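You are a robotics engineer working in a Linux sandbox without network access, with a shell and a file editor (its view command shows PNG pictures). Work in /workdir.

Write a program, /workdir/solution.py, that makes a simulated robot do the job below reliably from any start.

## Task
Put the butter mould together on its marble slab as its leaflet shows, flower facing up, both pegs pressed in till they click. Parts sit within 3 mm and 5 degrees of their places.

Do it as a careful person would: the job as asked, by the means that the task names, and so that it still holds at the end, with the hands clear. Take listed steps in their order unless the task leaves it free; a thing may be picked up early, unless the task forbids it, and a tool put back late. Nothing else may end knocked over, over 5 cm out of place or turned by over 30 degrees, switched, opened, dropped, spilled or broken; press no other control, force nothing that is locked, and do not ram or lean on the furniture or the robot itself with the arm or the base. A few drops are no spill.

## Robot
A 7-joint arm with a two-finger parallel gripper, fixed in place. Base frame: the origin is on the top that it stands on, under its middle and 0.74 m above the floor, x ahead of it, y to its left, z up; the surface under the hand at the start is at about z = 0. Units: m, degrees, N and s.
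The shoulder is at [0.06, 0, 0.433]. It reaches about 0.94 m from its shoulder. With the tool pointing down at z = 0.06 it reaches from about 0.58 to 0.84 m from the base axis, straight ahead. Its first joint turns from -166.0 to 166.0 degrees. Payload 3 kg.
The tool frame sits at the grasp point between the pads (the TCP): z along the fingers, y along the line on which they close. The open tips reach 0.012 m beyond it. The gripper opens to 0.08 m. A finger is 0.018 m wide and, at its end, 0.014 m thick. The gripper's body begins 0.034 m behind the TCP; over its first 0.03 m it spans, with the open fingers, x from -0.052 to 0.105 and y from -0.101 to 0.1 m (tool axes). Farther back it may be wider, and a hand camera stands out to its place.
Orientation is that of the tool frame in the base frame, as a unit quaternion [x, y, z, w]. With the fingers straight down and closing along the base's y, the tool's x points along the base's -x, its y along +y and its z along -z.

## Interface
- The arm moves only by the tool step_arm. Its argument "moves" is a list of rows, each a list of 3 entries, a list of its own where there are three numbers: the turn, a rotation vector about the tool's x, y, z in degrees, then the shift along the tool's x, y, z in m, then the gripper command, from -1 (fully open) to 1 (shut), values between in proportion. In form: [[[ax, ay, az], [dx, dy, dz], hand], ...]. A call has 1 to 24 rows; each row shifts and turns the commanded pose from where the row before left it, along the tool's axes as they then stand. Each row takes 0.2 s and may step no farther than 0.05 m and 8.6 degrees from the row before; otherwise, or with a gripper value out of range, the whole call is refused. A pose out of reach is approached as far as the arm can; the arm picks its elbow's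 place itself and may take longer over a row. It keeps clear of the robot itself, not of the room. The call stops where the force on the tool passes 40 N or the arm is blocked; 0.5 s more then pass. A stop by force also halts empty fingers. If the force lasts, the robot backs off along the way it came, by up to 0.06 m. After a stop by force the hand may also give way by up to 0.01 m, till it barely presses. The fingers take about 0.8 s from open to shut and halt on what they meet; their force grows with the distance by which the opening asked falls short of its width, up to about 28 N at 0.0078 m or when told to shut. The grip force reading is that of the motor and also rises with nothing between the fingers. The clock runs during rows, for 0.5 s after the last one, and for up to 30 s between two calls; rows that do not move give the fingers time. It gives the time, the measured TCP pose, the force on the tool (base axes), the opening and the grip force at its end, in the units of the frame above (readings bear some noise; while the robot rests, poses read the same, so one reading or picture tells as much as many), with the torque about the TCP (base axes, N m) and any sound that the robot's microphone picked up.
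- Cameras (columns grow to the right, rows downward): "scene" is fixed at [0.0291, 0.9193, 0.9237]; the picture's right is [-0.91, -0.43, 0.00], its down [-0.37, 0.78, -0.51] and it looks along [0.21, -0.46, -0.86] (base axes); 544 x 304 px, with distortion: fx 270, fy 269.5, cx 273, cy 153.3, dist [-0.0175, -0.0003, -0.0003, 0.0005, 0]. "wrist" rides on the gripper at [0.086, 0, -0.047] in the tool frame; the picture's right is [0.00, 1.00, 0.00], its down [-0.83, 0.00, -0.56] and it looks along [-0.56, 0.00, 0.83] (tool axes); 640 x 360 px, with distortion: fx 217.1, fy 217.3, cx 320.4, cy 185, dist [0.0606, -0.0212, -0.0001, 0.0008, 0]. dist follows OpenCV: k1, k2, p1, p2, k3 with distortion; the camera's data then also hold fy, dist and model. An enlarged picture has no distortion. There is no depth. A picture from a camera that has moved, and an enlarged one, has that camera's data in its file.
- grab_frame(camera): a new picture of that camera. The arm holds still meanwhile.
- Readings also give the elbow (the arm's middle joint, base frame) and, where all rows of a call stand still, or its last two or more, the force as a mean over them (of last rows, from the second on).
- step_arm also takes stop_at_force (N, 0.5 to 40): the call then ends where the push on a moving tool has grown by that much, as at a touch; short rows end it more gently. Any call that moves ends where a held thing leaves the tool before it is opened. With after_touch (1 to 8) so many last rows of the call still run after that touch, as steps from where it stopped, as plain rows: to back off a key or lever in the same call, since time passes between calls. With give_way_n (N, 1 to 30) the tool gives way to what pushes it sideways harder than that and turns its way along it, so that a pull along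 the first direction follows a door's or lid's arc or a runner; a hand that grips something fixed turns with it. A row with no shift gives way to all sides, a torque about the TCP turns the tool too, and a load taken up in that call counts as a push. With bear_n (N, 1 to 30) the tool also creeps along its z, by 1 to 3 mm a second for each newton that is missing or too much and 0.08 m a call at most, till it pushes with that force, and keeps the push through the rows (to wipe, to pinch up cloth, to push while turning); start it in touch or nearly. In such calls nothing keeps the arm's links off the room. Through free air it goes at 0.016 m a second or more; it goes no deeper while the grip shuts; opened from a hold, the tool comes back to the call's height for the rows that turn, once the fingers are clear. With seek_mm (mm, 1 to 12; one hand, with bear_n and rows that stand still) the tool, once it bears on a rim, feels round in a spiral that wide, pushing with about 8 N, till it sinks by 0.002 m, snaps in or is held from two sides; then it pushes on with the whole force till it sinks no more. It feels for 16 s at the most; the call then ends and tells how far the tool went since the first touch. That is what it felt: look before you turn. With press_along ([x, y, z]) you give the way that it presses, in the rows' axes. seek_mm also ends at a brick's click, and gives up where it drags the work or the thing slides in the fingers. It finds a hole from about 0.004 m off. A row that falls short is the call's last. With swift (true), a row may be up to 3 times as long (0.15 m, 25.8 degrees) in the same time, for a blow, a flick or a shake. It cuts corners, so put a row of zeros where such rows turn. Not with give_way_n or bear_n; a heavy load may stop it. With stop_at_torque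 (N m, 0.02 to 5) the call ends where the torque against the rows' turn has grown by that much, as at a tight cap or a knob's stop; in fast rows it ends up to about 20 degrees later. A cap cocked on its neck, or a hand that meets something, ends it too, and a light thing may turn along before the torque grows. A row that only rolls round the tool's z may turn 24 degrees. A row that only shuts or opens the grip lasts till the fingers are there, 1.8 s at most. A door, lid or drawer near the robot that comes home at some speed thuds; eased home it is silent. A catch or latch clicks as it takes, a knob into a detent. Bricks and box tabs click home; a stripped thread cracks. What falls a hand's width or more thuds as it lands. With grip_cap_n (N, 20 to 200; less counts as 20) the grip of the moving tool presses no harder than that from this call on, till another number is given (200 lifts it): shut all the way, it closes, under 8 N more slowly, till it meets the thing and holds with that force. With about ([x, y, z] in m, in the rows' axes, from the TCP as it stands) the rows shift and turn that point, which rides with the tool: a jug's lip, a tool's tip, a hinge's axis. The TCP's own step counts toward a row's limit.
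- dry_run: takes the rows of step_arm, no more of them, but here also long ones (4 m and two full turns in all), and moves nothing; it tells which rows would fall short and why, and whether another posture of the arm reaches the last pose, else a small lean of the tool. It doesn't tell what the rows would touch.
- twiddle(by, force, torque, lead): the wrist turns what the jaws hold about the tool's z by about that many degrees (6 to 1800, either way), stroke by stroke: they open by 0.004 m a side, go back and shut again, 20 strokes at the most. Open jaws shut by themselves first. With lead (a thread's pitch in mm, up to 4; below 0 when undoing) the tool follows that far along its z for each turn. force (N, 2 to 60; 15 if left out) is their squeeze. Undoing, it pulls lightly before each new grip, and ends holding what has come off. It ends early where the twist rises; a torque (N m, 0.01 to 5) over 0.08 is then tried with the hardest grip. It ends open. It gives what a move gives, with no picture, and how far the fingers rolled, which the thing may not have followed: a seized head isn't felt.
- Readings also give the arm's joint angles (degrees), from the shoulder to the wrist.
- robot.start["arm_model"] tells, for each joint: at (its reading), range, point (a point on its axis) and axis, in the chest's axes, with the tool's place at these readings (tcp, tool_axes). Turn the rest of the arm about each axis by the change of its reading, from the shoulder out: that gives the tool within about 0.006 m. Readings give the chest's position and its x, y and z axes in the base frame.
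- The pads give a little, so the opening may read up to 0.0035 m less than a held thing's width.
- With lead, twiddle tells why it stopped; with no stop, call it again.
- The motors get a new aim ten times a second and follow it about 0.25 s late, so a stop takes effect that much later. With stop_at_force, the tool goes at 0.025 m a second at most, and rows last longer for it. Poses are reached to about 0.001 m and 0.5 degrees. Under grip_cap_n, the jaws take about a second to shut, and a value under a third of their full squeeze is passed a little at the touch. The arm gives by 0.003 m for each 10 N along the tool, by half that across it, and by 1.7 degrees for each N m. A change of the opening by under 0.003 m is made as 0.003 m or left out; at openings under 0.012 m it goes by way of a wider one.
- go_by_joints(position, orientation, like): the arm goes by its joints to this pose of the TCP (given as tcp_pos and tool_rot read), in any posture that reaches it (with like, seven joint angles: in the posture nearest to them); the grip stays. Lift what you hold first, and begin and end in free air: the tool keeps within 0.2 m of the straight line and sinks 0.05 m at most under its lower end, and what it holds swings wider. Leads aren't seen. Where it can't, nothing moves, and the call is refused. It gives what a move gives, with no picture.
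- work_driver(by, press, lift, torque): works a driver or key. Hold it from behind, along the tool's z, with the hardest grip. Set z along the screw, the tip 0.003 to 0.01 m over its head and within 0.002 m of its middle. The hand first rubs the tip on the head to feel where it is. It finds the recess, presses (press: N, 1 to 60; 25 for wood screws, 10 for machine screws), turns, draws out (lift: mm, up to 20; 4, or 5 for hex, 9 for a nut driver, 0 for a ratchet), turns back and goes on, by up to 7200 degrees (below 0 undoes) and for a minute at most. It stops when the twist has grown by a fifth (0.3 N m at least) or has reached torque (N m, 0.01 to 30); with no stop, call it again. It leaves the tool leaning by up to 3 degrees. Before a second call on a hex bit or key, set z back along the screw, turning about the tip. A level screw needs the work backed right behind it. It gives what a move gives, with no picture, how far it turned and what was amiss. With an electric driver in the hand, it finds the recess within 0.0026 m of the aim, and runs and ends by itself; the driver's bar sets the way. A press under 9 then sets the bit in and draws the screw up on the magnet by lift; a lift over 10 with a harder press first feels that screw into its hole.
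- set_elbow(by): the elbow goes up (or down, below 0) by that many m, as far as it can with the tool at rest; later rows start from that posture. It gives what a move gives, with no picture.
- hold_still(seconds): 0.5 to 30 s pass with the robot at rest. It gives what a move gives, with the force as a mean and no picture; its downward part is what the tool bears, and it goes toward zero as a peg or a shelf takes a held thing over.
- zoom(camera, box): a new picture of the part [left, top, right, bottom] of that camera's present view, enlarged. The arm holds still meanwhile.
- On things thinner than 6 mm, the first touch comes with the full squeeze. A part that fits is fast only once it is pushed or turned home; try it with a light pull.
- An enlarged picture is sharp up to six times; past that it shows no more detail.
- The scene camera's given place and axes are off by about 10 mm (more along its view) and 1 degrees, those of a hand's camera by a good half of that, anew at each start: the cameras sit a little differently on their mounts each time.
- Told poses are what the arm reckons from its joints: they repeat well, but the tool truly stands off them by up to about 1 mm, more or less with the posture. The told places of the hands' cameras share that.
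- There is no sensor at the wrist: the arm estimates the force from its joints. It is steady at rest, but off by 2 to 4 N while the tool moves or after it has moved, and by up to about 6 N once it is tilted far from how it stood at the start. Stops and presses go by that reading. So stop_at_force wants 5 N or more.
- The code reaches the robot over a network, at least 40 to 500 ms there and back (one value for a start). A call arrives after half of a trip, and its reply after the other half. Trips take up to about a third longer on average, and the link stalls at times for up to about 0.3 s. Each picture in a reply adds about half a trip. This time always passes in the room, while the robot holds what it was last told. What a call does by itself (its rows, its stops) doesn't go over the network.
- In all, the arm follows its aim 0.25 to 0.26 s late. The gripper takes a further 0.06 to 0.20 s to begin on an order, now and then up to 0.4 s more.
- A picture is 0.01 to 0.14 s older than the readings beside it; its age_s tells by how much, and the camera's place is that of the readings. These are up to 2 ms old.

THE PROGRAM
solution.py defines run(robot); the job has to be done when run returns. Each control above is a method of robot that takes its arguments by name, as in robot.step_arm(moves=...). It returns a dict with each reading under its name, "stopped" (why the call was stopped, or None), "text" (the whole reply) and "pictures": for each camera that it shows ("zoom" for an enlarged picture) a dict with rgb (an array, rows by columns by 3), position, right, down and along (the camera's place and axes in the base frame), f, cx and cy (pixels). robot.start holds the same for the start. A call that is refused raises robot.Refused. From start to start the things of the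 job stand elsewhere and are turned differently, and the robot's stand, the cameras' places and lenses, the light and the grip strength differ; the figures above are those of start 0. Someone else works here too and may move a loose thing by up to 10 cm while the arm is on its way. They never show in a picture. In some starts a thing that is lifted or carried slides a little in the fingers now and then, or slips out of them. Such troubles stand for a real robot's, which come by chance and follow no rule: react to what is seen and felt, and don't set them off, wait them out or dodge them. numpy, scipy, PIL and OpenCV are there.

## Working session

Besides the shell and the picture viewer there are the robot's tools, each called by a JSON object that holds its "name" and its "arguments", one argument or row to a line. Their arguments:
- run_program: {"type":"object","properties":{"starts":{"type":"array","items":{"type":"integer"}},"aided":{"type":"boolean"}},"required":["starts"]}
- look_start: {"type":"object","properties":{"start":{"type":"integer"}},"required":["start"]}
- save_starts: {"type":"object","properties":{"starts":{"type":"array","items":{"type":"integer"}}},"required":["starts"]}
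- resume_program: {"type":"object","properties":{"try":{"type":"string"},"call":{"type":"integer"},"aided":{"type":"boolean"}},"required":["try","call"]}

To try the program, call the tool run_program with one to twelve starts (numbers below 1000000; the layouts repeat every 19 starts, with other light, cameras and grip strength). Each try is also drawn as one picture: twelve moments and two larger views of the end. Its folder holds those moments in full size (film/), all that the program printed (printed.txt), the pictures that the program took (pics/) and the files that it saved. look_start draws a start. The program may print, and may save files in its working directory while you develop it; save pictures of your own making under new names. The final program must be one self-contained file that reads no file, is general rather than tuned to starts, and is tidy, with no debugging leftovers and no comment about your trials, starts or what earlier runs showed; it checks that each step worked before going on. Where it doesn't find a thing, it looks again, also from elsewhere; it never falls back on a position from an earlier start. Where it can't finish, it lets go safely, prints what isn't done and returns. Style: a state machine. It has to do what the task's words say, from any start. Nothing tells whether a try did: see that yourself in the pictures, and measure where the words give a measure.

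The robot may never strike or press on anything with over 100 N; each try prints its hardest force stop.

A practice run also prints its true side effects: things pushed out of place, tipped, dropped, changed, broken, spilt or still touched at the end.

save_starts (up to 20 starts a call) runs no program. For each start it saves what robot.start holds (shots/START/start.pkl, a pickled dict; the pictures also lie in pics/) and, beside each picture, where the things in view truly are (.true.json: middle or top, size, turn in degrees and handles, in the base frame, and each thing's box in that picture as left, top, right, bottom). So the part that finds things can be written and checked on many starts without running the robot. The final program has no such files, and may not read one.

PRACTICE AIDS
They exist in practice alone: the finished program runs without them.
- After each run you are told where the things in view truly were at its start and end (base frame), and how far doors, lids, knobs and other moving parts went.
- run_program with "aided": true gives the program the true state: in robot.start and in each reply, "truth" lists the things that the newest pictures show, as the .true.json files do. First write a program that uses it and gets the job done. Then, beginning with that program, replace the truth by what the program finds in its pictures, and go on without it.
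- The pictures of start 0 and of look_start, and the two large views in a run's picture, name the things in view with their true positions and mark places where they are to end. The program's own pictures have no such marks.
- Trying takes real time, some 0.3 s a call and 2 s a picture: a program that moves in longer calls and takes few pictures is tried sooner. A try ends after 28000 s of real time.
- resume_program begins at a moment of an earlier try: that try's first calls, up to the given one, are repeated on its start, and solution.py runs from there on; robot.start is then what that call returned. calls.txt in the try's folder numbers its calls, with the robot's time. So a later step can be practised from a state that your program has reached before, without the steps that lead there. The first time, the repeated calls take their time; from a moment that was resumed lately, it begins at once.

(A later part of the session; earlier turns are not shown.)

```bash
cd /workdir; ls; wc -l src/*; cat mk.sh; cat src/a_base.py src/b_shapes.py
```

```text
bak
data
dev
mk.sh
mont.py
pics
runs
shots
show_true.py
solution.py
src
start0
  205 src/a_base.py
  252 src/b_shapes.py
  108 src/c_arm.py
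  290 src/d_vision.py
  120 src/d_vision_find.py
  108 src/e_route.py
  166 src/f_scene.py
  163 src/g_plan.py
  367 src/h_job.py
 1779 total
#!/bin/bash
# mk.sh dev | final
cd /workdir
if [ "$1" = final ]; then cat src/*.py > solution.py; else cat src/*.py dev/tail.py > solution.py; fi
python -c "import ast;ast.parse(open('solution.py').read())" && wc -l solution.py
"""Puts the butter mould together on its marble slab, in the order of its leaflet.

Lengths are in mm, angles in degrees, forces in N. A pose is a 4 x 4 matrix. A part's own frame has
its origin in the middle of its foot, x along its length and z up.
"""
import itertools
import math
import time
from contextlib import suppress
from dataclasses import dataclass
from functools import cache, cached_property

import cv2
import numpy as np
from scipy.optimize import least_squares
from scipy.sparse.csgraph import dijkstra
from scipy.spatial import ConvexHull
from scipy.spatial.transform import Rotation

X, Y, Z = np.eye(3)


class Trouble(Exception):
    """A step did not work out; the text says how."""


class NoWay(Trouble):
    """The arm cannot get to a pose."""


class Stuck(Trouble):
    """Something is wrong at the mould."""


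class SlabLost(Trouble):
    """The pictures do not show the slab where it should be."""


class Slipped(Trouble):
    """The part has left the fingers."""


# ---------------------------------------------------------------------------------------- poses

def shift(x=0., y=0., z=0.):
    pose = np.eye(4)
    pose[:3, 3] = x, y, z
    return pose


def spin(vector):
    """The turn by a rotation vector in degrees."""
    pose = np.eye(4)
    pose[:3, :3] = cv2.Rodrigues(np.radians(np.asarray(vector, float)))[0]
    return pose


def inverse(pose):
    back = np.eye(4)
    back[:3, :3] = pose[:3, :3].T
    back[:3, 3] = -pose[:3, 3] @ pose[:3, :3]
    return back


def carry(pose, points):
    return np.asarray(points, float) @ pose[:3, :3].T + pose[:3, 3]


def placed(pose, position):
    """The same orientation at another position."""
    pose = pose.copy()
    pose[:3, 3] = position
    return pose


def turn_of(pose):
    return Rotation.from_matrix(pose[:3, :3]).as_rotvec(degrees=True)


def apart(a, b):
    """The distance and the angle between two poses."""
    step = inverse(a) @ b
    return np.linalg.norm(step[:3, 3]), np.linalg.norm(turn_of(step))


def between(a, b, share):
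    return placed(a @ spin(share * turn_of(inverse(a) @ b)), a[:3, 3] + share * (b[:3, 3] - a[:3, 3]))


def unit(vectors):
    vectors = np.asarray(vectors, float)
    return vectors / (np.linalg.norm(vectors, axis=-1, keepdims=True) + 1e-12)


def grid(*spans):
    return np.array(list(itertools.product(*spans)), float)


def wrapped(angle):
    return (angle + 180) % 360 - 180


def heading(vector):
    return math.degrees(math.atan2(vector[1], vector[0]))


def towards(angle):
    return np.array([math.cos(math.radians(angle)), math.sin(math.radians(angle)), 0.])


def slant(direction):
    """The angle between a direction and straight up."""
    return math.degrees(math.acos(np.clip(direction[2], -1, 1)))


def swing(start, end):
    """The rotation vector of the shortest turn from one direction to another."""
    axis = np.cross(start, end)
    return unit(axis) * math.degrees(math.atan2(np.linalg.norm(axis), start @ end))


def hand_pose(position, yaw, pitch=0.):
    """Fingers down, camera on the side opposite to the yaw; a positive pitch raises the camera."""
    return shift(*position) @ spin(yaw * Z) @ spin((180 + pitch) * Y)


# ----------------------------------------------------------------------------------- kinematics

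SHOULDER = np.array([60., 0., 433.])
UPPER_ARM = np.array([82.5, 0., 316.])
FOREARM = np.array([-82.5, 0., 384.])
FOREARM_KNOBS = np.array([(0., 0., 0.), (0., 80., 0.), (0., 60., -110.), (0., 0., -230.)])
WRIST_TO_TCP = np.array([-88., 0., 207.])
JOINT_LOW = np.array([-164., -99., -164., 30., -164., -33., -209.])
JOINT_HIGH = np.array([164., 99., 164., 174., 164., 179., 119.])


def azimuth(position):
    return heading(np.asarray(position)[:2] - SHOULDER[:2])


def turns(axis, angles):
    """A stack of rotation matrices about the y (1) or z (2) axis."""
    c, s = np.cos(np.radians(angles)), np.sin(np.radians(angles))
    i, j = (axis + 1) % 3, (axis + 2) % 3
    stack = np.zeros(np.shape(angles) + (3, 3))
    stack[..., axis, axis] = 1
    stack[..., i, i], stack[..., i, j], stack[..., j, i], stack[..., j, j] = c, -s, s, c
    return stack


def link_frames(joints):
    """The poses of the forearm, the wrist and the tool for rows of joint angles."""
    def joint(number, axis):
        stack = np.tile(np.eye(4), (len(joints), 1, 1))
        stack[:, :3, :3] = turns(axis, joints[:, number])
        return stack

    upper = shift(*SHOULDER) @ joint(0, 2) @ joint(1, 1) @ joint(2, 2)
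    forearm = upper @ shift(*UPPER_ARM) @ joint(3, 1) @ shift(*FOREARM) @ joint(4, 2)
    wrist = forearm @ joint(5, 1)
    return forearm, wrist, wrist @ shift(*WRIST_TO_TCP) @ joint(6, 2)


def postures(pose):
    """Sets of joint angles that reach a tool pose, and how awkward each is (under 1 is easy)."""
    q7, flipped = grid(np.arange(JOINT_LOW[6] + 3, JOINT_HIGH[6] - 2, 2.), (0, 1)).T
    wrist = pose[:3, :3] @ turns(2, -q7)
    span = pose[:3, 3] - wrist @ WRIST_TO_TCP - SHOULDER
    a, b = np.linalg.norm(UPPER_ARM), np.linalg.norm(FOREARM)
    bend = ((span ** 2).sum(1) - a * a - b * b) / (2 * a * b)
    q4 = np.degrees(np.arccos(np.clip(bend, -1, 1)) + math.acos(UPPER_ARM @ FOREARM / (a * b)))
    from_forearm = turns(1, -q4) @ UPPER_ARM + FOREARM
    from_wrist = np.einsum('nji,nj->ni', wrist, span)
    sine = -from_wrist[:, 1] / from_forearm[:, 0]
    q5 = np.degrees(np.arcsin(np.clip(sine, -1, 1)))
    q5 = np.where(flipped, wrapped(180 - q5), q5)
    q6 = wrapped(np.degrees(np.arctan2(from_forearm[:, 0] * np.cos(np.radians(q5)), from_forearm[:, 2])
                            - np.arctan2(from_wrist[:, 0], from_wrist[:, 2])))
    forearm = wrist @ turns(1, -q6)
    upper = forearm @ turns(2, -q5) @ turns(1, -q4)
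    side = np.sign(upper[:, 0, 2] * span[:, 0] + upper[:, 1, 2] * span[:, 1])
    q1 = np.degrees(np.arctan2(side * upper[:, 1, 2], side * upper[:, 0, 2]))
    q2 = side * np.degrees(np.arccos(np.clip(upper[:, 2, 2], -1, 1)))
    q3 = np.degrees(np.arctan2(side * upper[:, 2, 1], -side * upper[:, 2, 0]))
    joints = np.stack([q1, q2, q3, q4, q5, q6, q7], 1)
    room = np.minimum(joints - JOINT_LOW, JOINT_HIGH - joints) / [20, 20, 20, 10, 20, 15, 20]
    elbow_out = np.abs(((upper @ UPPER_ARM) * unit(np.cross(span, Z))).sum(1))
    cost = (2 * np.clip(1 - room, 0, None) ** 2).sum(1) + (elbow_out / 130) ** 2 + (q5 / 110) ** 2
    from_column = np.linalg.norm((span[..., None] + forearm @ FOREARM_KNOBS.T)[:, :2], axis=1).min(1)
    cost += 2 * np.clip((150 - from_column) / 35, 0, None) ** 2
    good = (from_column > 120) & (np.abs(bend) < 1) & (np.abs(sine) < 1) & (room.min(1) > .15) & (elbow_out < 220)
    good &= (upper @ UPPER_ARM)[:, 2] > 0
    return joints[good], cost[good]


def posture(pose, near=None):
    """The easiest joint angles for a tool pose (None if out of reach) and their awkwardness."""
    joints, cost = postures(pose)
    if near is not None and len(joints):
        step = np.abs(joints - near)[:, 3:].max(1)
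        joints, cost = joints[step < 45], cost[step < 45]
    if not len(joints):
        return None, np.inf
    return joints[cost.argmin()], cost.min()


# ---------------------------------------------------------------------------------------- boxes

@dataclass
class Boxes:
    """Boxes in space, each with a pose and three half sizes."""
    poses: np.ndarray
    halves: np.ndarray

    @staticmethod
    def around(corner_sets):
        low = np.array([corners.min(0) for corners in corner_sets])
        high = np.array([corners.max(0) for corners in corner_sets])
        return Boxes(np.array([shift(*middle) for middle in (low + high) / 2]), (high - low) / 2)

    def __add__(self, other):
        return Boxes(np.concatenate([self.poses, other.poses]), np.concatenate([self.halves, other.halves]))

    def moved(self, pose):
        return Boxes(pose @ self.poses, self.halves)

    def planes(self):
        normals = np.concatenate([self.poses[:, :3, :3], -self.poses[:, :3, :3]], 2).transpose(0, 2, 1)
        depths = np.einsum('nkj,nj->nk', normals, self.poses[:, :3, 3]) + np.tile(self.halves, 2)
        return np.concatenate([normals, -depths[..., None]], 2)

    def clearance(self, carriers, others, limit=30.):
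        """For each pose that carries these boxes, the gap to the other boxes, told up to a limit."""
        poses = carriers[:, None] @ self.poses
        extent = (np.abs(poses[..., :3, :3]) * self.halves[:, None]).sum(-1)
        other_extent = (np.abs(others.poses[:, :3, :3]) * others.halves[:, None]).sum(-1)
        near = np.ones(poses.shape[:2] + (len(others.poses),), bool)
        for axis in range(3):
            near &= (np.abs(poses[..., axis, 3, None] - others.poses[:, axis, 3])
                     < extent[..., axis, None] + other_extent[:, axis] + limit)
        carrier, own, other = np.nonzero(near)
        a, b = poses[carrier, own], others.poses[other]
        turn = a[:, :3, :3].transpose(0, 2, 1) @ b[:, :3, :3]
        offset = np.einsum('nji,nj->ni', a[:, :3, :3], b[:, :3, 3] - a[:, :3, 3])
        edges = turn.transpose(0, 2, 1)
        axes = np.concatenate([np.broadcast_to(np.eye(3), edges.shape), edges]
                              + [unit(np.cross(axis, edges) + 1e-6) for axis in (X, Y, Z)], 1)
        gap = (np.abs(axes @ offset[..., None]) - np.abs(axes) @ self.halves[own, :, None]
               - np.abs(axes @ turn) @ others.halves[other, :, None])
        least = np.full(len(carriers), limit)
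        np.minimum.at(least, carrier, gap[..., 0].max(1, initial=-np.inf))
        return least


def block(x, y, z, chamfer=0.):
    """The corners of a box with a chamfered top; x and y are half widths or spans."""
    x, y = (sorted(span) if np.ndim(span) else (-span, span) for span in (x, y))
    levels = (0, z[0]), (0, z[1] - chamfer), (chamfer, z[1])
    return np.array([(a, b, height) for inset, height in levels
                     for a in (x[0] + inset, x[1] - inset) for b in (y[0] + inset, y[1] - inset)], float)


def pillar(radius, z):
    """Boxes that together make an upright eight-sided prism."""
    plank = Boxes.around([block(radius, radius * math.tan(math.pi / 8), z)])
    return sum((plank.moved(spin(angle * Z)) for angle in (45, 90, 135)), plank)


def lathe(*profile, x=0., y=0.):
    """The corners of a round, convex body with this profile of (radius, height)."""
    return np.array([radius * towards(angle) + (x, y, height)
                     for radius, height in profile for angle in range(9, 360, 18)])


def mirrored(*bodies, axis=X):
    return [corners * (1 - flip * axis) for corners in bodies for flip in (0, 2)]


# --------------------------------------------------------------------------------------- shapes

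def spaced(points, count):
    """An even choice of at most so many points."""
    return points[np.random.default_rng(0).permutation(len(points))[:count]]


class Shape:
    """A kind of thing: convex bodies, the lines drawn on them, and how it may be taken and put."""

    def __init__(self, name, colour, bodies, drawing=(), symmetry=2, reversible=False, pinches=(), hover=0., drops=(0.,)):
        self.name, self.colour, self.pinches, self.hover, self.drops = name, colour, pinches, hover, drops
        self.round = symmetry > 2
        self.corners = np.concatenate(bodies)
        ends = [np.eye(4), shift(z=self.corners[:, 2].max()) @ spin(180 * X)][:1 + reversible]
        self.symmetries = np.array([spin(360 / symmetry * i * Z) @ end for end in ends for i in range(symmetry)])
        self.boxes = Boxes.around(bodies)
        hulls = [ConvexHull(corners) for corners in bodies]
        self.planes = [np.unique(hull.equations.round(6), axis=0) for hull in hulls]
        self.size = np.ptp(self.corners, axis=0)
        self.volume = sum(hull.volume for hull in hulls)
        self.sample_volume()
        self.sample_edges(hulls, drawing)

    def depth(self, points):
        """How far points are outside the shape; inside it is below 0."""
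        return np.min([(points @ planes[:, :3].T + planes[:, 3]).max(-1) for planes in self.planes], 0)

    def sample_volume(self):
        rind = max(4., self.size.max() / 25)
        low, high = self.corners.min(0) - 2.5 * rind, self.corners.max(0) + 2.5 * rind
        points = np.random.default_rng(0).uniform(low, high, (12000, 3))
        depth = self.depth(points)
        self.centre = (self.symmetries @ np.append(points[depth < 0].mean(0), 1)).mean(0)[:3]
        self.core = points[depth < -1][:100]
        self.rind = points[(depth > rind) & (depth < 2.5 * rind)]

    def sample_edges(self, hulls, drawing):
        """Points along all edges. A sharp edge shows as a line, any other only as a silhouette."""
        lines = [(loop[i - 1], loop[i], Z, Z, (True, False, 0)) for loop in drawing for i in range(len(loop))]
        for hull in hulls:
            turned = len(hull.points) > 24
            for face, neighbours in enumerate(hull.neighbors):
                for other in neighbours[neighbours > face]:
                    normals = hull.equations[[face, other], :3]
                    fold = normals[0] @ normals[1]
                    if fold < .9999:
                        ends = hull.points[np.intersect1d(hull.simplices[face], hull.simplices[other])]
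                        lines.append((*ends, *normals, (fold < .4 or not turned, True, turned)))
        start, end, first, second, kind = np.array(lines, float).transpose(1, 0, 2)
        self.pitch = max(.8, self.size.max() / 200)
        counts = np.maximum(1, np.linalg.norm(end - start, axis=1) / self.pitch).astype(int)
        line = np.repeat(np.arange(len(lines)), counts)
        share = np.concatenate([(np.arange(count) + .5) / count for count in counts])
        points = start[line] + share[:, None] * (end - start)[line]
        along, first, second = unit(end - start)[line], first[line], second[line]
        sharp, folded, turned = kind[line].T > 0
        buried = sum(self.depth(points + .15 * (a * first + b * np.cross(along, first))) < 0
                     for a, b, _ in map(towards, np.arange(22.5, 360, 45)))
        keep = (buried < 8) & ~(sharp & folded & (np.abs(buried - 4) <= turned))
        self.points, self.along, self.sharp = points[keep], along[keep], sharp[keep]
        self.normals = np.stack([first, second], 1)[keep]
        self.rank = np.arange(keep.sum()) * .618034 % 1

    @cached_property
    def stances(self):
        """The poses in which it rests on a level top at the origin, the upright one first."""
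        planes = np.unique(ConvexHull(self.corners).equations.round(5), axis=0)
        ups, poses = [], []
        for plane in planes[planes[:, 2].argsort()]:
            up = -plane[:3]
            pose = spin(swing(up, Z) if up[2] > -.999 else 180 * X)
            pose[:3, 3] = -(pose[:3, :3] @ self.centre) * (1, 1, 0) - plane[3] * Z
            under = carry(inverse(pose), [.4 * towards(angle) for angle in range(0, 360, 90)])
            alike = [abs(up[2] - other[2]) < .02 if self.round else (self.symmetries[:, :3, :3] @ up @ other).max() > .98
                     for other in ups]
            if (under @ planes[:, :3].T + planes[:, 3]).max() < .02 and not any(alike):
                ups.append(up)
                poses.append(pose)
        return poses


@dataclass
class Pinch:
    """A way of taking a part: the line on which the jaws close, the width there, the places for the TCP."""
    axis: np.ndarray
    width: float
    places: np.ndarray


def disc(radius, x, y, z):
    return lathe((radius, z), x=x, y=y)


def all_round(width, heights):
    return [Pinch(towards(angle), width, carry(spin(angle * Z), grid([0], both_ways(0, 4.5, 8), heights)))
            for angle in range(0, 180, 30)]


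def both_ways(*values):
    return sorted({sign * value for value in values for sign in (1, -1)})


SLAB = Shape(
    'slab', 'white',
    [block(110, 65, (0, 16)), block(54.4, 27.5, (16, 20)), *mirrored(block(110, (40.3, 65), (16, 24), 1), axis=Y),
     *mirrored(block((100.4, 110), 40.3, (16, 24), 1), block((54.4, 100.4), 27.5, (16, 24), 1))],
    mirrored(disc(4.4, 82, 0, 24)))
PRINT = Shape(
    'flower print', 'wood', [block(54, 27, (0, 14))],
    [disc(4.2, 0, 0, 14), *(disc(3.85, *11.1 * towards(angle)[:2], 14) for angle in range(0, 360, 45)),
     *(disc(3.6, x, y, 14) for x in both_ways(24.4, 32.9, 41.4) for y in (-5.75, 5.75)),
     grid((-49.7, 49.7), (-22.7, 22.7), [14])[[0, 1, 3, 2]]],
    pinches=[Pinch(Y, 54, grid(both_ways(0, 15, 30, 40, 46), [0], (-3, 7, 14, 17.5, 19.5))),
             Pinch(Z, 14, grid(both_ways(0, 20, 42), both_ways(0, 15), [7]))],
    hover=20, drops=(0, 2))
LONG_BOARD = Shape(
    'long board', 'wood',
    [block(54.6, 6, (0, 78), 1),
     *mirrored(block((54.6, 65.4), (-2, 6), (0, 78)), block((65.4, 100), 6, (0, 68)),
               block((65.4, 72.6), 6, (68, 78), 1), block((91.4, 100), 6, (68, 78), 1))],
    symmetry=1,
    pinches=[Pinch(Y, 12, np.concatenate([grid(both_ways(0, 15, 30, 42), [0], (12, 66)),
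                                          grid(both_ways(86), [0], (12, 39, 58))])),
             Pinch(Z, 78, grid(both_ways(0, 20, 40), both_ways(0, 8, 11), [39]))],
    hover=30)
SHORT_BOARD = Shape(
    'short board', 'wood', [block(31.5, 5, (0, 70), 1.2)], reversible=True,
    pinches=[Pinch(Y, 10, grid(both_ways(0, 10, 20), [0], (12, 35, 58, 64))),
             Pinch(X, 63, grid([0], both_ways(0, 9, 12), (12, 35, 58))),
             Pinch(Z, 70, grid(both_ways(0, 20), both_ways(0, 9, 12), [35]))],
    hover=80)
YOKE = Shape(
    'yoke', 'wood', [block(53.75, 9, (12, 28)), *mirrored(block((40.2, 53.75), 9, (0, 12)))],
    [disc(4.5, 0, 0, 28)],
    pinches=[Pinch(Y, 18, grid(both_ways(0, 15, 30, 44), [0], (14, 22, 28, 31, 33))),
             Pinch(Z, 16, grid(both_ways(0, 24), both_ways(0, 5, 8), [20]))],
    hover=32, drops=(0, 3.5, 5.5))
PEG = Shape(
    'peg', 'wood',
    [lathe((2.5, 0), (4, 1.5), (4, 84)), lathe((9, 84), (9, 96)), lathe((9, 96), (10.5, 99), (10.5, 102.5), (8.5, 105))],
    symmetry=12, pinches=all_round(18, [89]), hover=94, drops=(9, 12, 16))
PLUNGER = Shape(
    'plunger', 'wood',
    [block(54, 27, (0, 14)), lathe((12, 14), (9, 27)), lathe((9, 27), (9, 56)),
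     lathe((9, 56), (13, 65), (13, 89), (10, 92))],
    pinches=all_round(26, (76, 80)), hover=72)
TRAY = Shape('tray', 'blue', [block(115, 95, (0, 8), 1)])
RAILS = Shape('rails', 'blue', mirrored(block(100, (7, 11), (0, 10)), axis=Y))
HOLDER = Shape('peg holder', 'blue', [lathe((8.5, 0), (8.5, 25))])
LEAFLET = Shape('leaflet', 'white', [np.concatenate([grid((-210, 210), (-96, 96), [0]), grid((-210, 210), [55], [264])])], symmetry=1)
LEAFLET.boxes = (Boxes.around([block(212, 4, (0, 305))]).moved(shift(y=-96) @ spin(-29.8 * X))
                 + Boxes.around([block(210, (0, 96), (0, 160))]))

# The steps of the leaflet: the parts of each step and their places on the slab.
STEPS = [
    (PRINT, [shift(0, 0, 20)]),
    (LONG_BOARD, [half @ shift(0, 33.9, 16) for half in SLAB.symmetries]),
    (SHORT_BOARD, [half @ shift(60, 0, 24) @ spin(90 * Z) for half in SLAB.symmetries]),
    (YOKE, [half @ shift(82, 0, 72) @ spin(90 * Z) for half in SLAB.symmetries]),
    (PEG, [half @ shift(82, 0, 16) for half in SLAB.symmetries]),
    (PLUNGER, [shift(0, 0, 34)]),
]


@dataclass(eq=False)
class Thing:
    shape: Shape
    pose: np.ndarray
    support: float = 0.

    @property
    def centre(self):
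        return carry(self.pose, self.shape.centre)

    @property
    def boxes(self):
        return self.shape.boxes.moved(self.pose)
```

```bash
cd /workdir; cat src/c_arm.py src/d_vision.py
```

```text
# ------------------------------------------------------------------------------------------ arm

CAMERA_IN_TOOL = shift(86, 0, -47.7) @ spin(-34.2 * Y) @ spin(90 * Z)
FULL_OPENING = 80.
LASTING_LAG = .35  # the share of the gap between told and true pose that outlasts a move
PALM = Boxes.around([block(19, 101, (-62, -35)), block(25, 102, (-108, -62)), block(38, 98, (-150, -108)),
                     block(46, 46, (-165, -108)), block((-53, -26), 18, (-82, -42)),
                     block((72, 106), 16, (-74, -38)), block((26, 80), 8, (-102, -58))])
WRIST_BOXES = Boxes.around([block((-132, 48), 54, (-80, 50))])
FOREARM_BOXES = Boxes.around([block(52, (40, 128), (-130, 52)), block(55, (-55, 95), (-260, -100))])
FIXED = (Boxes.around([block(1500, 1500, (-50, 0)), block((-200, 150), (-120, 220), (70, 100)),
                       block((-95, 60), 85, (100, 240)), block((-185, -115), (135, 205), (100, 1200))])
         + pillar(122, (0, 70)) + pillar(72, (100, 200)).moved(shift(60)) + pillar(57, (200, 490)).moved(shift(60)))


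def fingers(opening):
    inner = opening / 2
    return Boxes.around(mirrored(block(9, (inner, inner + 14), (-8, 12)),
                                 block(10.5, (inner + 2, inner + 26), (-34, -8)), axis=Y))


def camera_pose(picture):
    pose = shift(*np.multiply(picture['position'], 1e3))
    pose[:3, :3] = Rotation.from_matrix(np.transpose([picture[axis] for axis in ('right', 'down', 'along')])).as_matrix()
    return pose


class Arm:
    """Moves the tool and keeps track of the pose that it was last told to take. Poses are those of the pictures."""

    def __init__(self, robot):
        self.robot, self.command, self.loaded, self.clicks = robot, -1., False, 0
        tool = camera_pose(robot.start['pictures']['wrist']) @ inverse(CAMERA_IN_TOOL)
        self.offset = tool[:3, 3] - np.multiply(robot.start['tcp_pos'], 1e3)
        self.read(robot.start)
        self.aim = self.pose

    def read(self, reading):
        self.pose = shift(*np.multiply(reading['tcp_pos'], 1e3) + self.offset)
        self.pose[:3, :3] = Rotation.from_quat(reading['tool_rot']).as_matrix()
        self.joints = np.array(reading['joint angles'], float)
        self.opening = reading['gripper_width'] * 1e3
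        self.clicks += 'snap' in str(reading.get('heard'))
        self.stopped = reading['stopped'] or next((key for key in reading if 'out of reach' in key), '')
        if self.stopped:
            self.aim = self.pose
        if self.loaded and ('left the tool' in self.stopped or self.opening < 5):
            self.loaded = False
            raise Slipped('the part slipped out of the fingers')

    def rows(self, poses, pace, turn):
        rows, here = [], self.aim
        for goal in poses:
            start, (far, angle) = here, apart(here, goal)
            count = max(1, math.ceil(far / pace), math.ceil(angle / turn))
            for i in range(count):
                there = between(start, goal, (i + 1) / count)
                step = inverse(here) @ there
                rows.append([turn_of(step).tolist(), (step[:3, 3] / 1e3).tolist(), self.command])
                here = there
        return rows

    def follow(self, poses, pace=45., **options):
        """Goes through these poses in straight lines; tells whether it got to the last."""
        rows = self.rows(poses, pace, 8.4)
        for first in range(0, len(rows), 24):
            self.read(self.robot.step_arm(moves=rows[first:first + 24], **options))
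            if self.stopped:
                return False
        self.aim = poses[-1]
        return True

    def move(self, pose, pace=20.):
        """Goes straight to a pose through free air, unless it is there already."""
        far, angle = apart(self.aim, pose)
        if (far > 2.5 or angle > 1) and not self.follow([pose], pace):
            raise Trouble('the arm was stopped on its way')

    def feel_to(self, pose, force, pace=3.):
        """Goes slowly to a pose unless it meets this force; tells how far short it ends."""
        start, goal = self.aim, between(pose, pose @ inverse(self.pose) @ self.aim, LASTING_LAG)
        if not self.follow([goal], pace, stop_at_force=force) and "row's line" in self.stopped:
            way = (goal - start)[:3, 3]
            self.aim = between(start, goal, np.clip((self.pose - start)[:3, 3] @ way / (way @ way + 1e-6), 0, 1))
        return np.linalg.norm(pose[:3, 3] - self.pose[:3, 3])

    def reaches(self, pose):
        """Whether the robot itself finds the straight way to a pose within its reach."""
        return 'fall short' not in self.robot.dry_run(moves=self.rows([pose], 4000, 360))['text']

    def take_posture(self, joints):
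        """Turns the joints to these angles; where the robot refuses that, the tool is led the same way."""
        way = link_frames(np.linspace(self.joints, joints, 7))[2][1:]
        try:
            self.read(self.robot.go_by_joints(
                position=((way[-1, :3, 3] - self.offset) / 1e3).tolist(),
                orientation=Rotation.from_matrix(way[-1, :3, :3]).as_quat().tolist(), like=joints.tolist()))
            self.aim = between(way[-1], self.pose, bool(self.stopped))
        except self.robot.Refused:
            self.follow(way)
        if self.stopped:
            raise Trouble('the arm was stopped on its way')

    def set_jaws(self, opening):
        self.command = float(np.clip(1 - 2 * opening / FULL_OPENING, -1, 1))
        self.read(self.robot.step_arm(moves=[[[0, 0, 0], [0, 0, 0], self.command]]))


# ------------------------------------------------------------------------------------- pictures

def ramp(values, low, high):
    return np.clip((values - low) / (high - low), 0, 1)


def sampled(image, pixels, method=cv2.INTER_LINEAR):
    """The values of an image at an array of pixel positions."""
    flat = pixels.reshape(-1, 2).astype(np.float32)
    rows = np.concatenate([flat, np.zeros((-len(flat) % 1000 or 1000, 2), np.float32)]).reshape(-1, 1000, 2)
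    values = cv2.remap(image, rows, None, method, borderMode=cv2.BORDER_REPLICATE)
    return values.reshape(-1, *image.shape[2:])[:len(flat)].reshape(pixels.shape[:-1] + image.shape[2:])


def hidden(points, lens, bodies):
    """Which points are hidden from the lens by convex bodies, given as stacks of planes."""
    covered = np.zeros(len(points), bool)
    for planes in bodies:
        at_point = np.moveaxis(planes[..., :3] @ points.T, -1, 0) + planes[..., 3] + .08
        at_lens = planes[..., :3] @ lens + planes[..., 3] + .08
        crossing = at_point / np.where(at_point == at_lens, 1e-9, at_point - at_lens)
        enters = np.where(at_point > 0, np.where(at_lens < 0, crossing, 1), 0).max(-1)
        leaves = np.where(at_lens > 0, np.where(at_point < 0, crossing, 0), 1).min(-1)
        covered |= (enters < leaves).any(1)
    return covered


HUES = {'wood': (-58, 50), 'green': (-148, 28), 'blue': (122, 38)}


class Eye:
    """What is learnt about the hand's camera: where it truly sits in its told frame, and its colour cast."""

    def __init__(self):
        self.mount, self.cast = np.eye(4), np.zeros(3, np.float32)

    def calibrate(self, slab, views, others, reaches):
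        """Fits the mount together with the slab's pose, and takes the marble as white; tells how well it fits."""
        fit = refine([slab], views, others, shift(*slab.centre), np.array([6, 6, .4, .05, .05, 3]), reaches=reaches, calibrate=True)
        slab.pose, self.mount = fit.motion @ slab.pose, self.mount @ fit.mount
        rim = carry(slab.pose, grid(np.linspace(-100, 100, 30), both_ways(48, 58), [24]))
        colours = np.concatenate([sampled(view.image, view.project(rim))[view.shows(view.project(rim))] for view in views])
        light = np.log(colours[colours.max(1) <= max(240, np.quantile(colours.max(1), .1))] + 6)
        self.cast = np.median(light - light[:, 1:2], 0).astype(np.float32)
        return fit.support


class View:
    """A picture of the hand's camera; some boxes that ride with the tool are in its way."""

    def __init__(self, picture, in_the_way, eye):
        self.image = cv2.GaussianBlur(picture['rgb'].astype(np.float32), (0, 0), .7)
        self.told, self.eye = camera_pose(picture), eye
        self.tool = self.told @ inverse(CAMERA_IN_TOOL)
        self.focal = np.array([picture['f'], picture.get('fy', picture['f'])])
        self.middle = np.array([picture['cx'], picture['cy']])
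        self.distortion = picture.get('dist', np.zeros(5))
        self.size = np.array(self.image.shape[1::-1])
        self.hand = Boxes(self.tool @ in_the_way.poses, in_the_way.halves + 1.5 * X)
        self.spreads = {}

    @property
    def camera(self):
        return self.told @ self.eye.mount

    def project(self, points):
        """The pixel positions of points; those outside the field of view land far off the picture."""
        local = carry(inverse(self.camera), points)
        x, y = np.moveaxis(local[..., :2] / np.maximum(local[..., 2:], 1e-3), -1, 0)
        k1, k2, p1, p2, k3 = self.distortion
        r = np.minimum(x * x + y * y, 3.3)
        radial = 1 + r * (k1 + r * (k2 + r * k3))
        bent = np.stack([x * radial + 2 * p1 * x * y + p2 * (r + 2 * x * x),
                         y * radial + 2 * p2 * x * y + p1 * (r + 2 * y * y)], -1)
        return np.where(r[..., None] < 3.3, self.focal * bent + self.middle, -1e4)

    def shows(self, pixels, border=3):
        return ((pixels >= border) & (pixels < self.size - 1 - border)).all(-1)

    def box_round(self, points, tool):
        """The part of such a picture that would show these points with the tool at another pose."""
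        pixels = np.clip(self.project(carry(self.tool @ inverse(tool), points)), 0, self.size)
        half = self.size / 2 * np.clip((np.ptp(pixels, axis=0) / self.size).max() + .04, 1 / 6, 1)
        middle = np.clip((pixels.min(0) + pixels.max(0)) / 2, half, self.size - half)
        return [int(edge) for edge in (*(middle - half), *(middle + half))]

    def sharpness(self, point):
        """Pixels for each mm at a point."""
        return self.focal[0] / np.linalg.norm(point - self.camera[:3, 3])

    def colour(self, kind):
        """How well each pixel fits a kind of surface, from 0 to 1, and how far that can be trusted."""
        light = np.log(self.image + 6) - self.eye.cast
        red, blue = light[..., 0] - light[..., 1], light[..., 2] - light[..., 1]
        chroma, hue = np.hypot(red, blue), np.degrees(np.arctan2(blue, red))
        fits = {name: ramp(chroma, .06, .13) * ramp(np.abs(wrapped(hue - middle)), width + 6, width - 6)
                for name, (middle, width) in HUES.items()}
        fits['white'] = ramp(chroma, .22, .15) * ramp(light[..., 1], 3.4, 3.8)
        glare = ramp(chroma, .14, .08) * ramp(self.image.max(2), 190, 220)
        masked = np.maximum(glare, fits['wood'] * (kind in ('white', 'blue')))
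        return fits[kind], self.unblocked * (1 - .9 * masked * (1 - fits[kind]))

    @cached_property
    def unblocked(self):
        """Which pixels are free of the hand."""
        free = np.ones(self.image.shape[:2], np.float32)
        for pose, half in zip(self.hand.poses, self.hand.halves):
            pixels = self.project(carry(pose, (half + 1) * grid(*[np.linspace(-1, 1, 5)] * 3)))
            pixels = pixels[pixels[:, 0] > -1e4].astype(np.int32)
            if len(pixels):
                cv2.fillConvexPoly(free, cv2.convexHull(pixels), 0)
        return free

    @cached_property
    def gradients(self):
        scale = 1 / 8 / (self.image.mean(2, keepdims=True) + 25)
        return np.concatenate([cv2.Sobel(self.image, -1, *order) * scale for order in ((1, 0), (0, 1))], 2)

    def spread_edges(self, radius):
        """Maps of how near an edge is, for eight directions."""
        radius = min((1, 2, 3, 5, 8), key=lambda step: abs(step - radius))
        if radius not in self.spreads:
            maps = []
            for x, y, _ in map(towards, np.arange(8) * 22.5):
                across, along = (np.linalg.norm(a * self.gradients[..., :3] + b * self.gradients[..., 3:], axis=2)
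                                 for a, b in ((x, y), (-y, x)))
                strength = np.maximum(0, across - 2 * along - .008)
                strength = cv2.dilate(strength / (strength + .03), np.ones((radius | 1,) * 2))
                maps.append(cv2.GaussianBlur(strength, (0, 0), .6 * radius))
            self.spreads[radius] = (255 * np.array(maps)).astype(np.uint8)
        return self.spreads[radius]

    def outline(self, things, others, spacing):
        """Points on the edges of these things that the picture shows, and the edges' normals in it."""
        lens, points, normals = self.camera[:3, 3], [], []
        for thing in things:
            shape, own_lens = thing.shape, carry(inverse(thing.pose), lens)
            facing = np.einsum('nkj,nj->nk', shape.normals, unit(own_lens - shape.points))
            index = np.flatnonzero(np.where(shape.sharp, facing.max(1) > .03, facing.prod(1) < 0))
            here = carry(thing.pose, shape.points[index])
            pixels = self.project(here)
            step = self.project(here + shape.pitch * shape.along[index] @ thing.pose[:3, :3].T) - pixels
            keep = np.flatnonzero(self.shows(pixels, 5) & (shape.rank[index] * spacing < np.linalg.norm(step, axis=1)))
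            keep = keep[~hidden(shape.points[index[keep]], own_lens, (planes[None] for planes in shape.planes))]
            blockers = sum((other.boxes for other in (*things, *others) if other is not thing), self.hand)
            keep = keep[~hidden(here[keep], lens, [blockers.planes()])]
            points.append(here[keep])
            normals.append(unit(step[keep, ::-1] * (-1, 1)))
        return np.concatenate(points), np.concatenate(normals)

    def nearest_edges(self, pixels, normals, reach):
        """How far along its normal each pixel is from a fitting edge, and that edge's contrast."""
        steps = np.arange(-math.ceil(reach) - 1, math.ceil(reach) + 1.1, .5)
        tangents = normals[:, ::-1] * (-1, 1)
        places = (pixels[:, None, None] + steps[:, None, None] * normals[:, None, None]
                  + np.array([-2., 0, 2])[:, None] * tangents[:, None, None])
        profiles = sampled(self.image, places, cv2.INTER_CUBIC).mean(2)
        contrast = np.linalg.norm(profiles[:, 3:-1] - profiles[:, 1:-3], axis=2) / (profiles[:, 2:-2].mean(2) + 25)
        light = np.maximum(profiles, 0) ** 1.5
        slope = np.linalg.norm(light[:, 2:] - light[:, :-2], axis=2)
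        before, at, after, steps = slope[:, :-2], slope[:, 1:-1], slope[:, 2:], steps[2:-2]
        merit = (at > before) * (at >= after) * (contrast > .012) * np.sqrt(contrast) * np.exp(-1.4 * (steps / reach) ** 2)
        best = np.arange(len(pixels)), merit.argmax(1)
        nudge = .25 * (before - after)[best] / np.minimum((before - 2 * at + after)[best], -1e-9)
        found = merit[best] > 0
        return np.where(found, steps[best[1]] + nudge, 0), found * contrast[best]


# ------------------------------------------------------------------------------ fitting of poses

def twisted(twists):
    """The poses for rows of a shift and a rotation vector."""
    poses = np.tile(np.eye(4), np.shape(twists)[:-1] + (1, 1))
    poses[..., :3, :3] = Rotation.from_rotvec(twists[..., 3:], degrees=True).as_matrix()
    poses[..., :3, 3] = twists[..., :3]
    return poses


def twist_slopes(frame, points, slopes):
    """How a twist in a frame changes values that grow by these slopes as the points move."""
    local = slopes @ frame[:3, :3]
    return np.hstack([local, np.radians(np.cross(carry(inverse(frame), points), local))])


@dataclass
class Fit:
    """The motion that makes things fit the pictures, and how well they then fit."""
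    motion: np.ndarray
    support: float
    evidence: float
    doubt: np.ndarray
    mount: np.ndarray


MOUNT_DOUBT = np.array([8, 8, 12, 1, 1, 1.])
VIEW_DOUBT = np.array([.4, .4, .4, .06, .06, .06])


def refine(things, views, others, frame, doubt, motion=np.eye(4), reaches=(4, 2.5, 1.5), calibrate=False):
    """Draws the edges of things, as one rigid body, onto the edges in the pictures.

    The unknowns are twists: one of the things in the given frame, one of the camera on its mount
    and a small one for the told place of each picture.
    """
    start = inverse(frame) @ motion @ frame
    state = np.concatenate([start[:3, 3], turn_of(start), np.zeros(6 + 6 * len(views))])
    one_place = all(apart(view.told, views[0].told)[0] < 1 for view in views)
    prior = (np.concatenate([doubt, MOUNT_DOUBT * calibrate, *[VIEW_DOUBT * (not one_place)] * len(views)]) + 1e-3) ** -2
    for reach in reaches:
        motion = frame @ twisted(state[:6]) @ inverse(frame)
        moved = [Thing(thing.shape, motion @ thing.pose) for thing in things]
        slopes, misses, contrasts = [], [], []
        for i, view in enumerate(views):
            own = slice(12 + 6 * i, 18 + 6 * i)
            points, normals = view.outline(moved, others, 5)
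            seen = carry(view.camera @ inverse(twisted(state[6:12] + state[own])) @ inverse(view.camera), points)
            pixels = view.project(seen)
            miss, contrast = view.nearest_edges(pixels, normals, reach)
            slope = np.stack([((view.project(seen + .01 * axis) - pixels) * normals).sum(1) for axis in (X, Y, Z)], 1) * 100
            rows = np.zeros((len(points), len(state)))
            rows[:, :6] = twist_slopes(placed(frame, (motion @ frame)[:3, 3]), points, slope)
            rows[:, 6:12] = rows[:, own] = -twist_slopes(view.camera, points, slope)
            slopes.append(rows), misses.append(miss), contrasts.append(contrast)
        slopes, misses, contrasts = map(np.concatenate, (slopes, misses, contrasts))
        step = np.zeros(len(state))
        for width in np.geomspace(.6 * reach, max(.5, .25 * reach), 5):
            weights = np.sqrt(ramp(contrasts, 0, .08)) / (1 + ((slopes @ step - misses) / width) ** 2) ** 2 / 1.5
            normal = slopes.T @ (slopes * weights[:, None]) + np.diag(prior)
            step = np.linalg.solve(normal, slopes.T @ (weights * misses) - prior * state)
        state += step
    hits = ramp(contrasts, .012, .03) * ramp(np.abs(slopes @ step - misses), 1.2, .6)
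    return Fit(frame @ twisted(state[:6]) @ inverse(frame), hits.sum() / (len(hits) + 5), (hits - .45).sum(),
               np.sqrt(np.diag(np.linalg.inv(normal))[:6]), twisted(state[6:12]))


def search(things, views, others, frame, doubt, count=3):
    """The most promising motions of things within twice the doubt about their pose."""
    centre = things[0].centre
    lever = np.array([1, 1, 1, *[math.radians(things[0].shape.size.max() / 3)] * 3])
    outlines = []
    for view in views:
        points, normals = view.outline(things, others, 4)
        choice = spaced(np.arange(len(points)), 360 // len(views))
        directions = np.round(np.degrees(np.arctan2(*normals[choice].T[::-1])) / 22.5).astype(int) % 8
        outlines.append((view, points[choice], directions))
    random = np.random.default_rng(0)
    twists, spread = np.zeros((1, 6)), 2 * doubt
    for number in (1500, 100, 40):
        twists = (twists[:, None] + random.uniform(-1, 1, (number, 6)) * spread * (np.arange(number) > 0)[:, None]).reshape(-1, 6)
        grain = np.sort(spread * lever)[-3:].mean() * 1.6 / number ** (1 / 3)
        motions = frame @ twisted(twists) @ inverse(frame)
        scores = -.003 * ((twists / doubt) ** 2).sum(1)
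        for view, points, directions in outlines:
            pixels = view.project(points @ motions[:, :3, :3].transpose(0, 2, 1) + motions[:, None, :3, 3])
            columns, rows = np.moveaxis(np.clip(pixels.round(), 0, view.size - 1).astype(int), -1, 0)
            near = view.spread_edges(grain * view.sharpness(centre))[directions, rows, columns] * view.shows(pixels)
            scores += near.sum(1) / 255 / max(30, sum(len(outline[1]) for outline in outlines))
        best = []
        while len(best) < 8 and scores.max() > -1:
            best.append(twists[scores.argmax()])
            scores[np.linalg.norm((twists - best[-1]) * lever, axis=1) < max(2., 1.5 * grain)] = -1
        twists, spread = np.array(best), spread / 3.5
    return frame @ twisted(twists[:count]) @ inverse(frame)


def locate(things, views, others, frame, doubt):
    """The best fit of things whose pose is known only roughly."""
    starts = [np.eye(4), *search(things, views, others, frame, doubt)]
    return max((refine(things, views, others, frame, doubt, start) for start in starts), key=lambda fit: fit.evidence)


def first_mount(slab, views, others):
    """A first estimate of the camera's mount and the slab's pose, from the slab's place in each picture alone."""
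    frame, doubt = shift(*slab.centre), np.array([12, 12, 7, .6, .6, 3])
    fits = [locate([slab], [view], others, frame, doubt) for view in views]
    marks = carry(slab.pose, grid((-100, 100), (-60, 60), [24]))
    seen = [carry(inverse(view.camera) @ fit.motion, marks) for view, fit in zip(views, fits)]

    def motion(state):
        return frame @ shift(*state[:2], -slab.pose[2, 3]) @ spin(state[2] * Z) @ inverse(frame)

    def misses(state):
        return np.concatenate([state[3:] / MOUNT_DOUBT] + [
            fit.support ** 2 * (carry(view.camera @ twisted(state[3:]), own) - carry(motion(state), marks)).ravel()
            for view, fit, own in zip(views, fits, seen)])

    state = least_squares(misses, np.zeros(9), loss='soft_l1').x
    return twisted(state[3:]), motion(state) @ slab.pose
```

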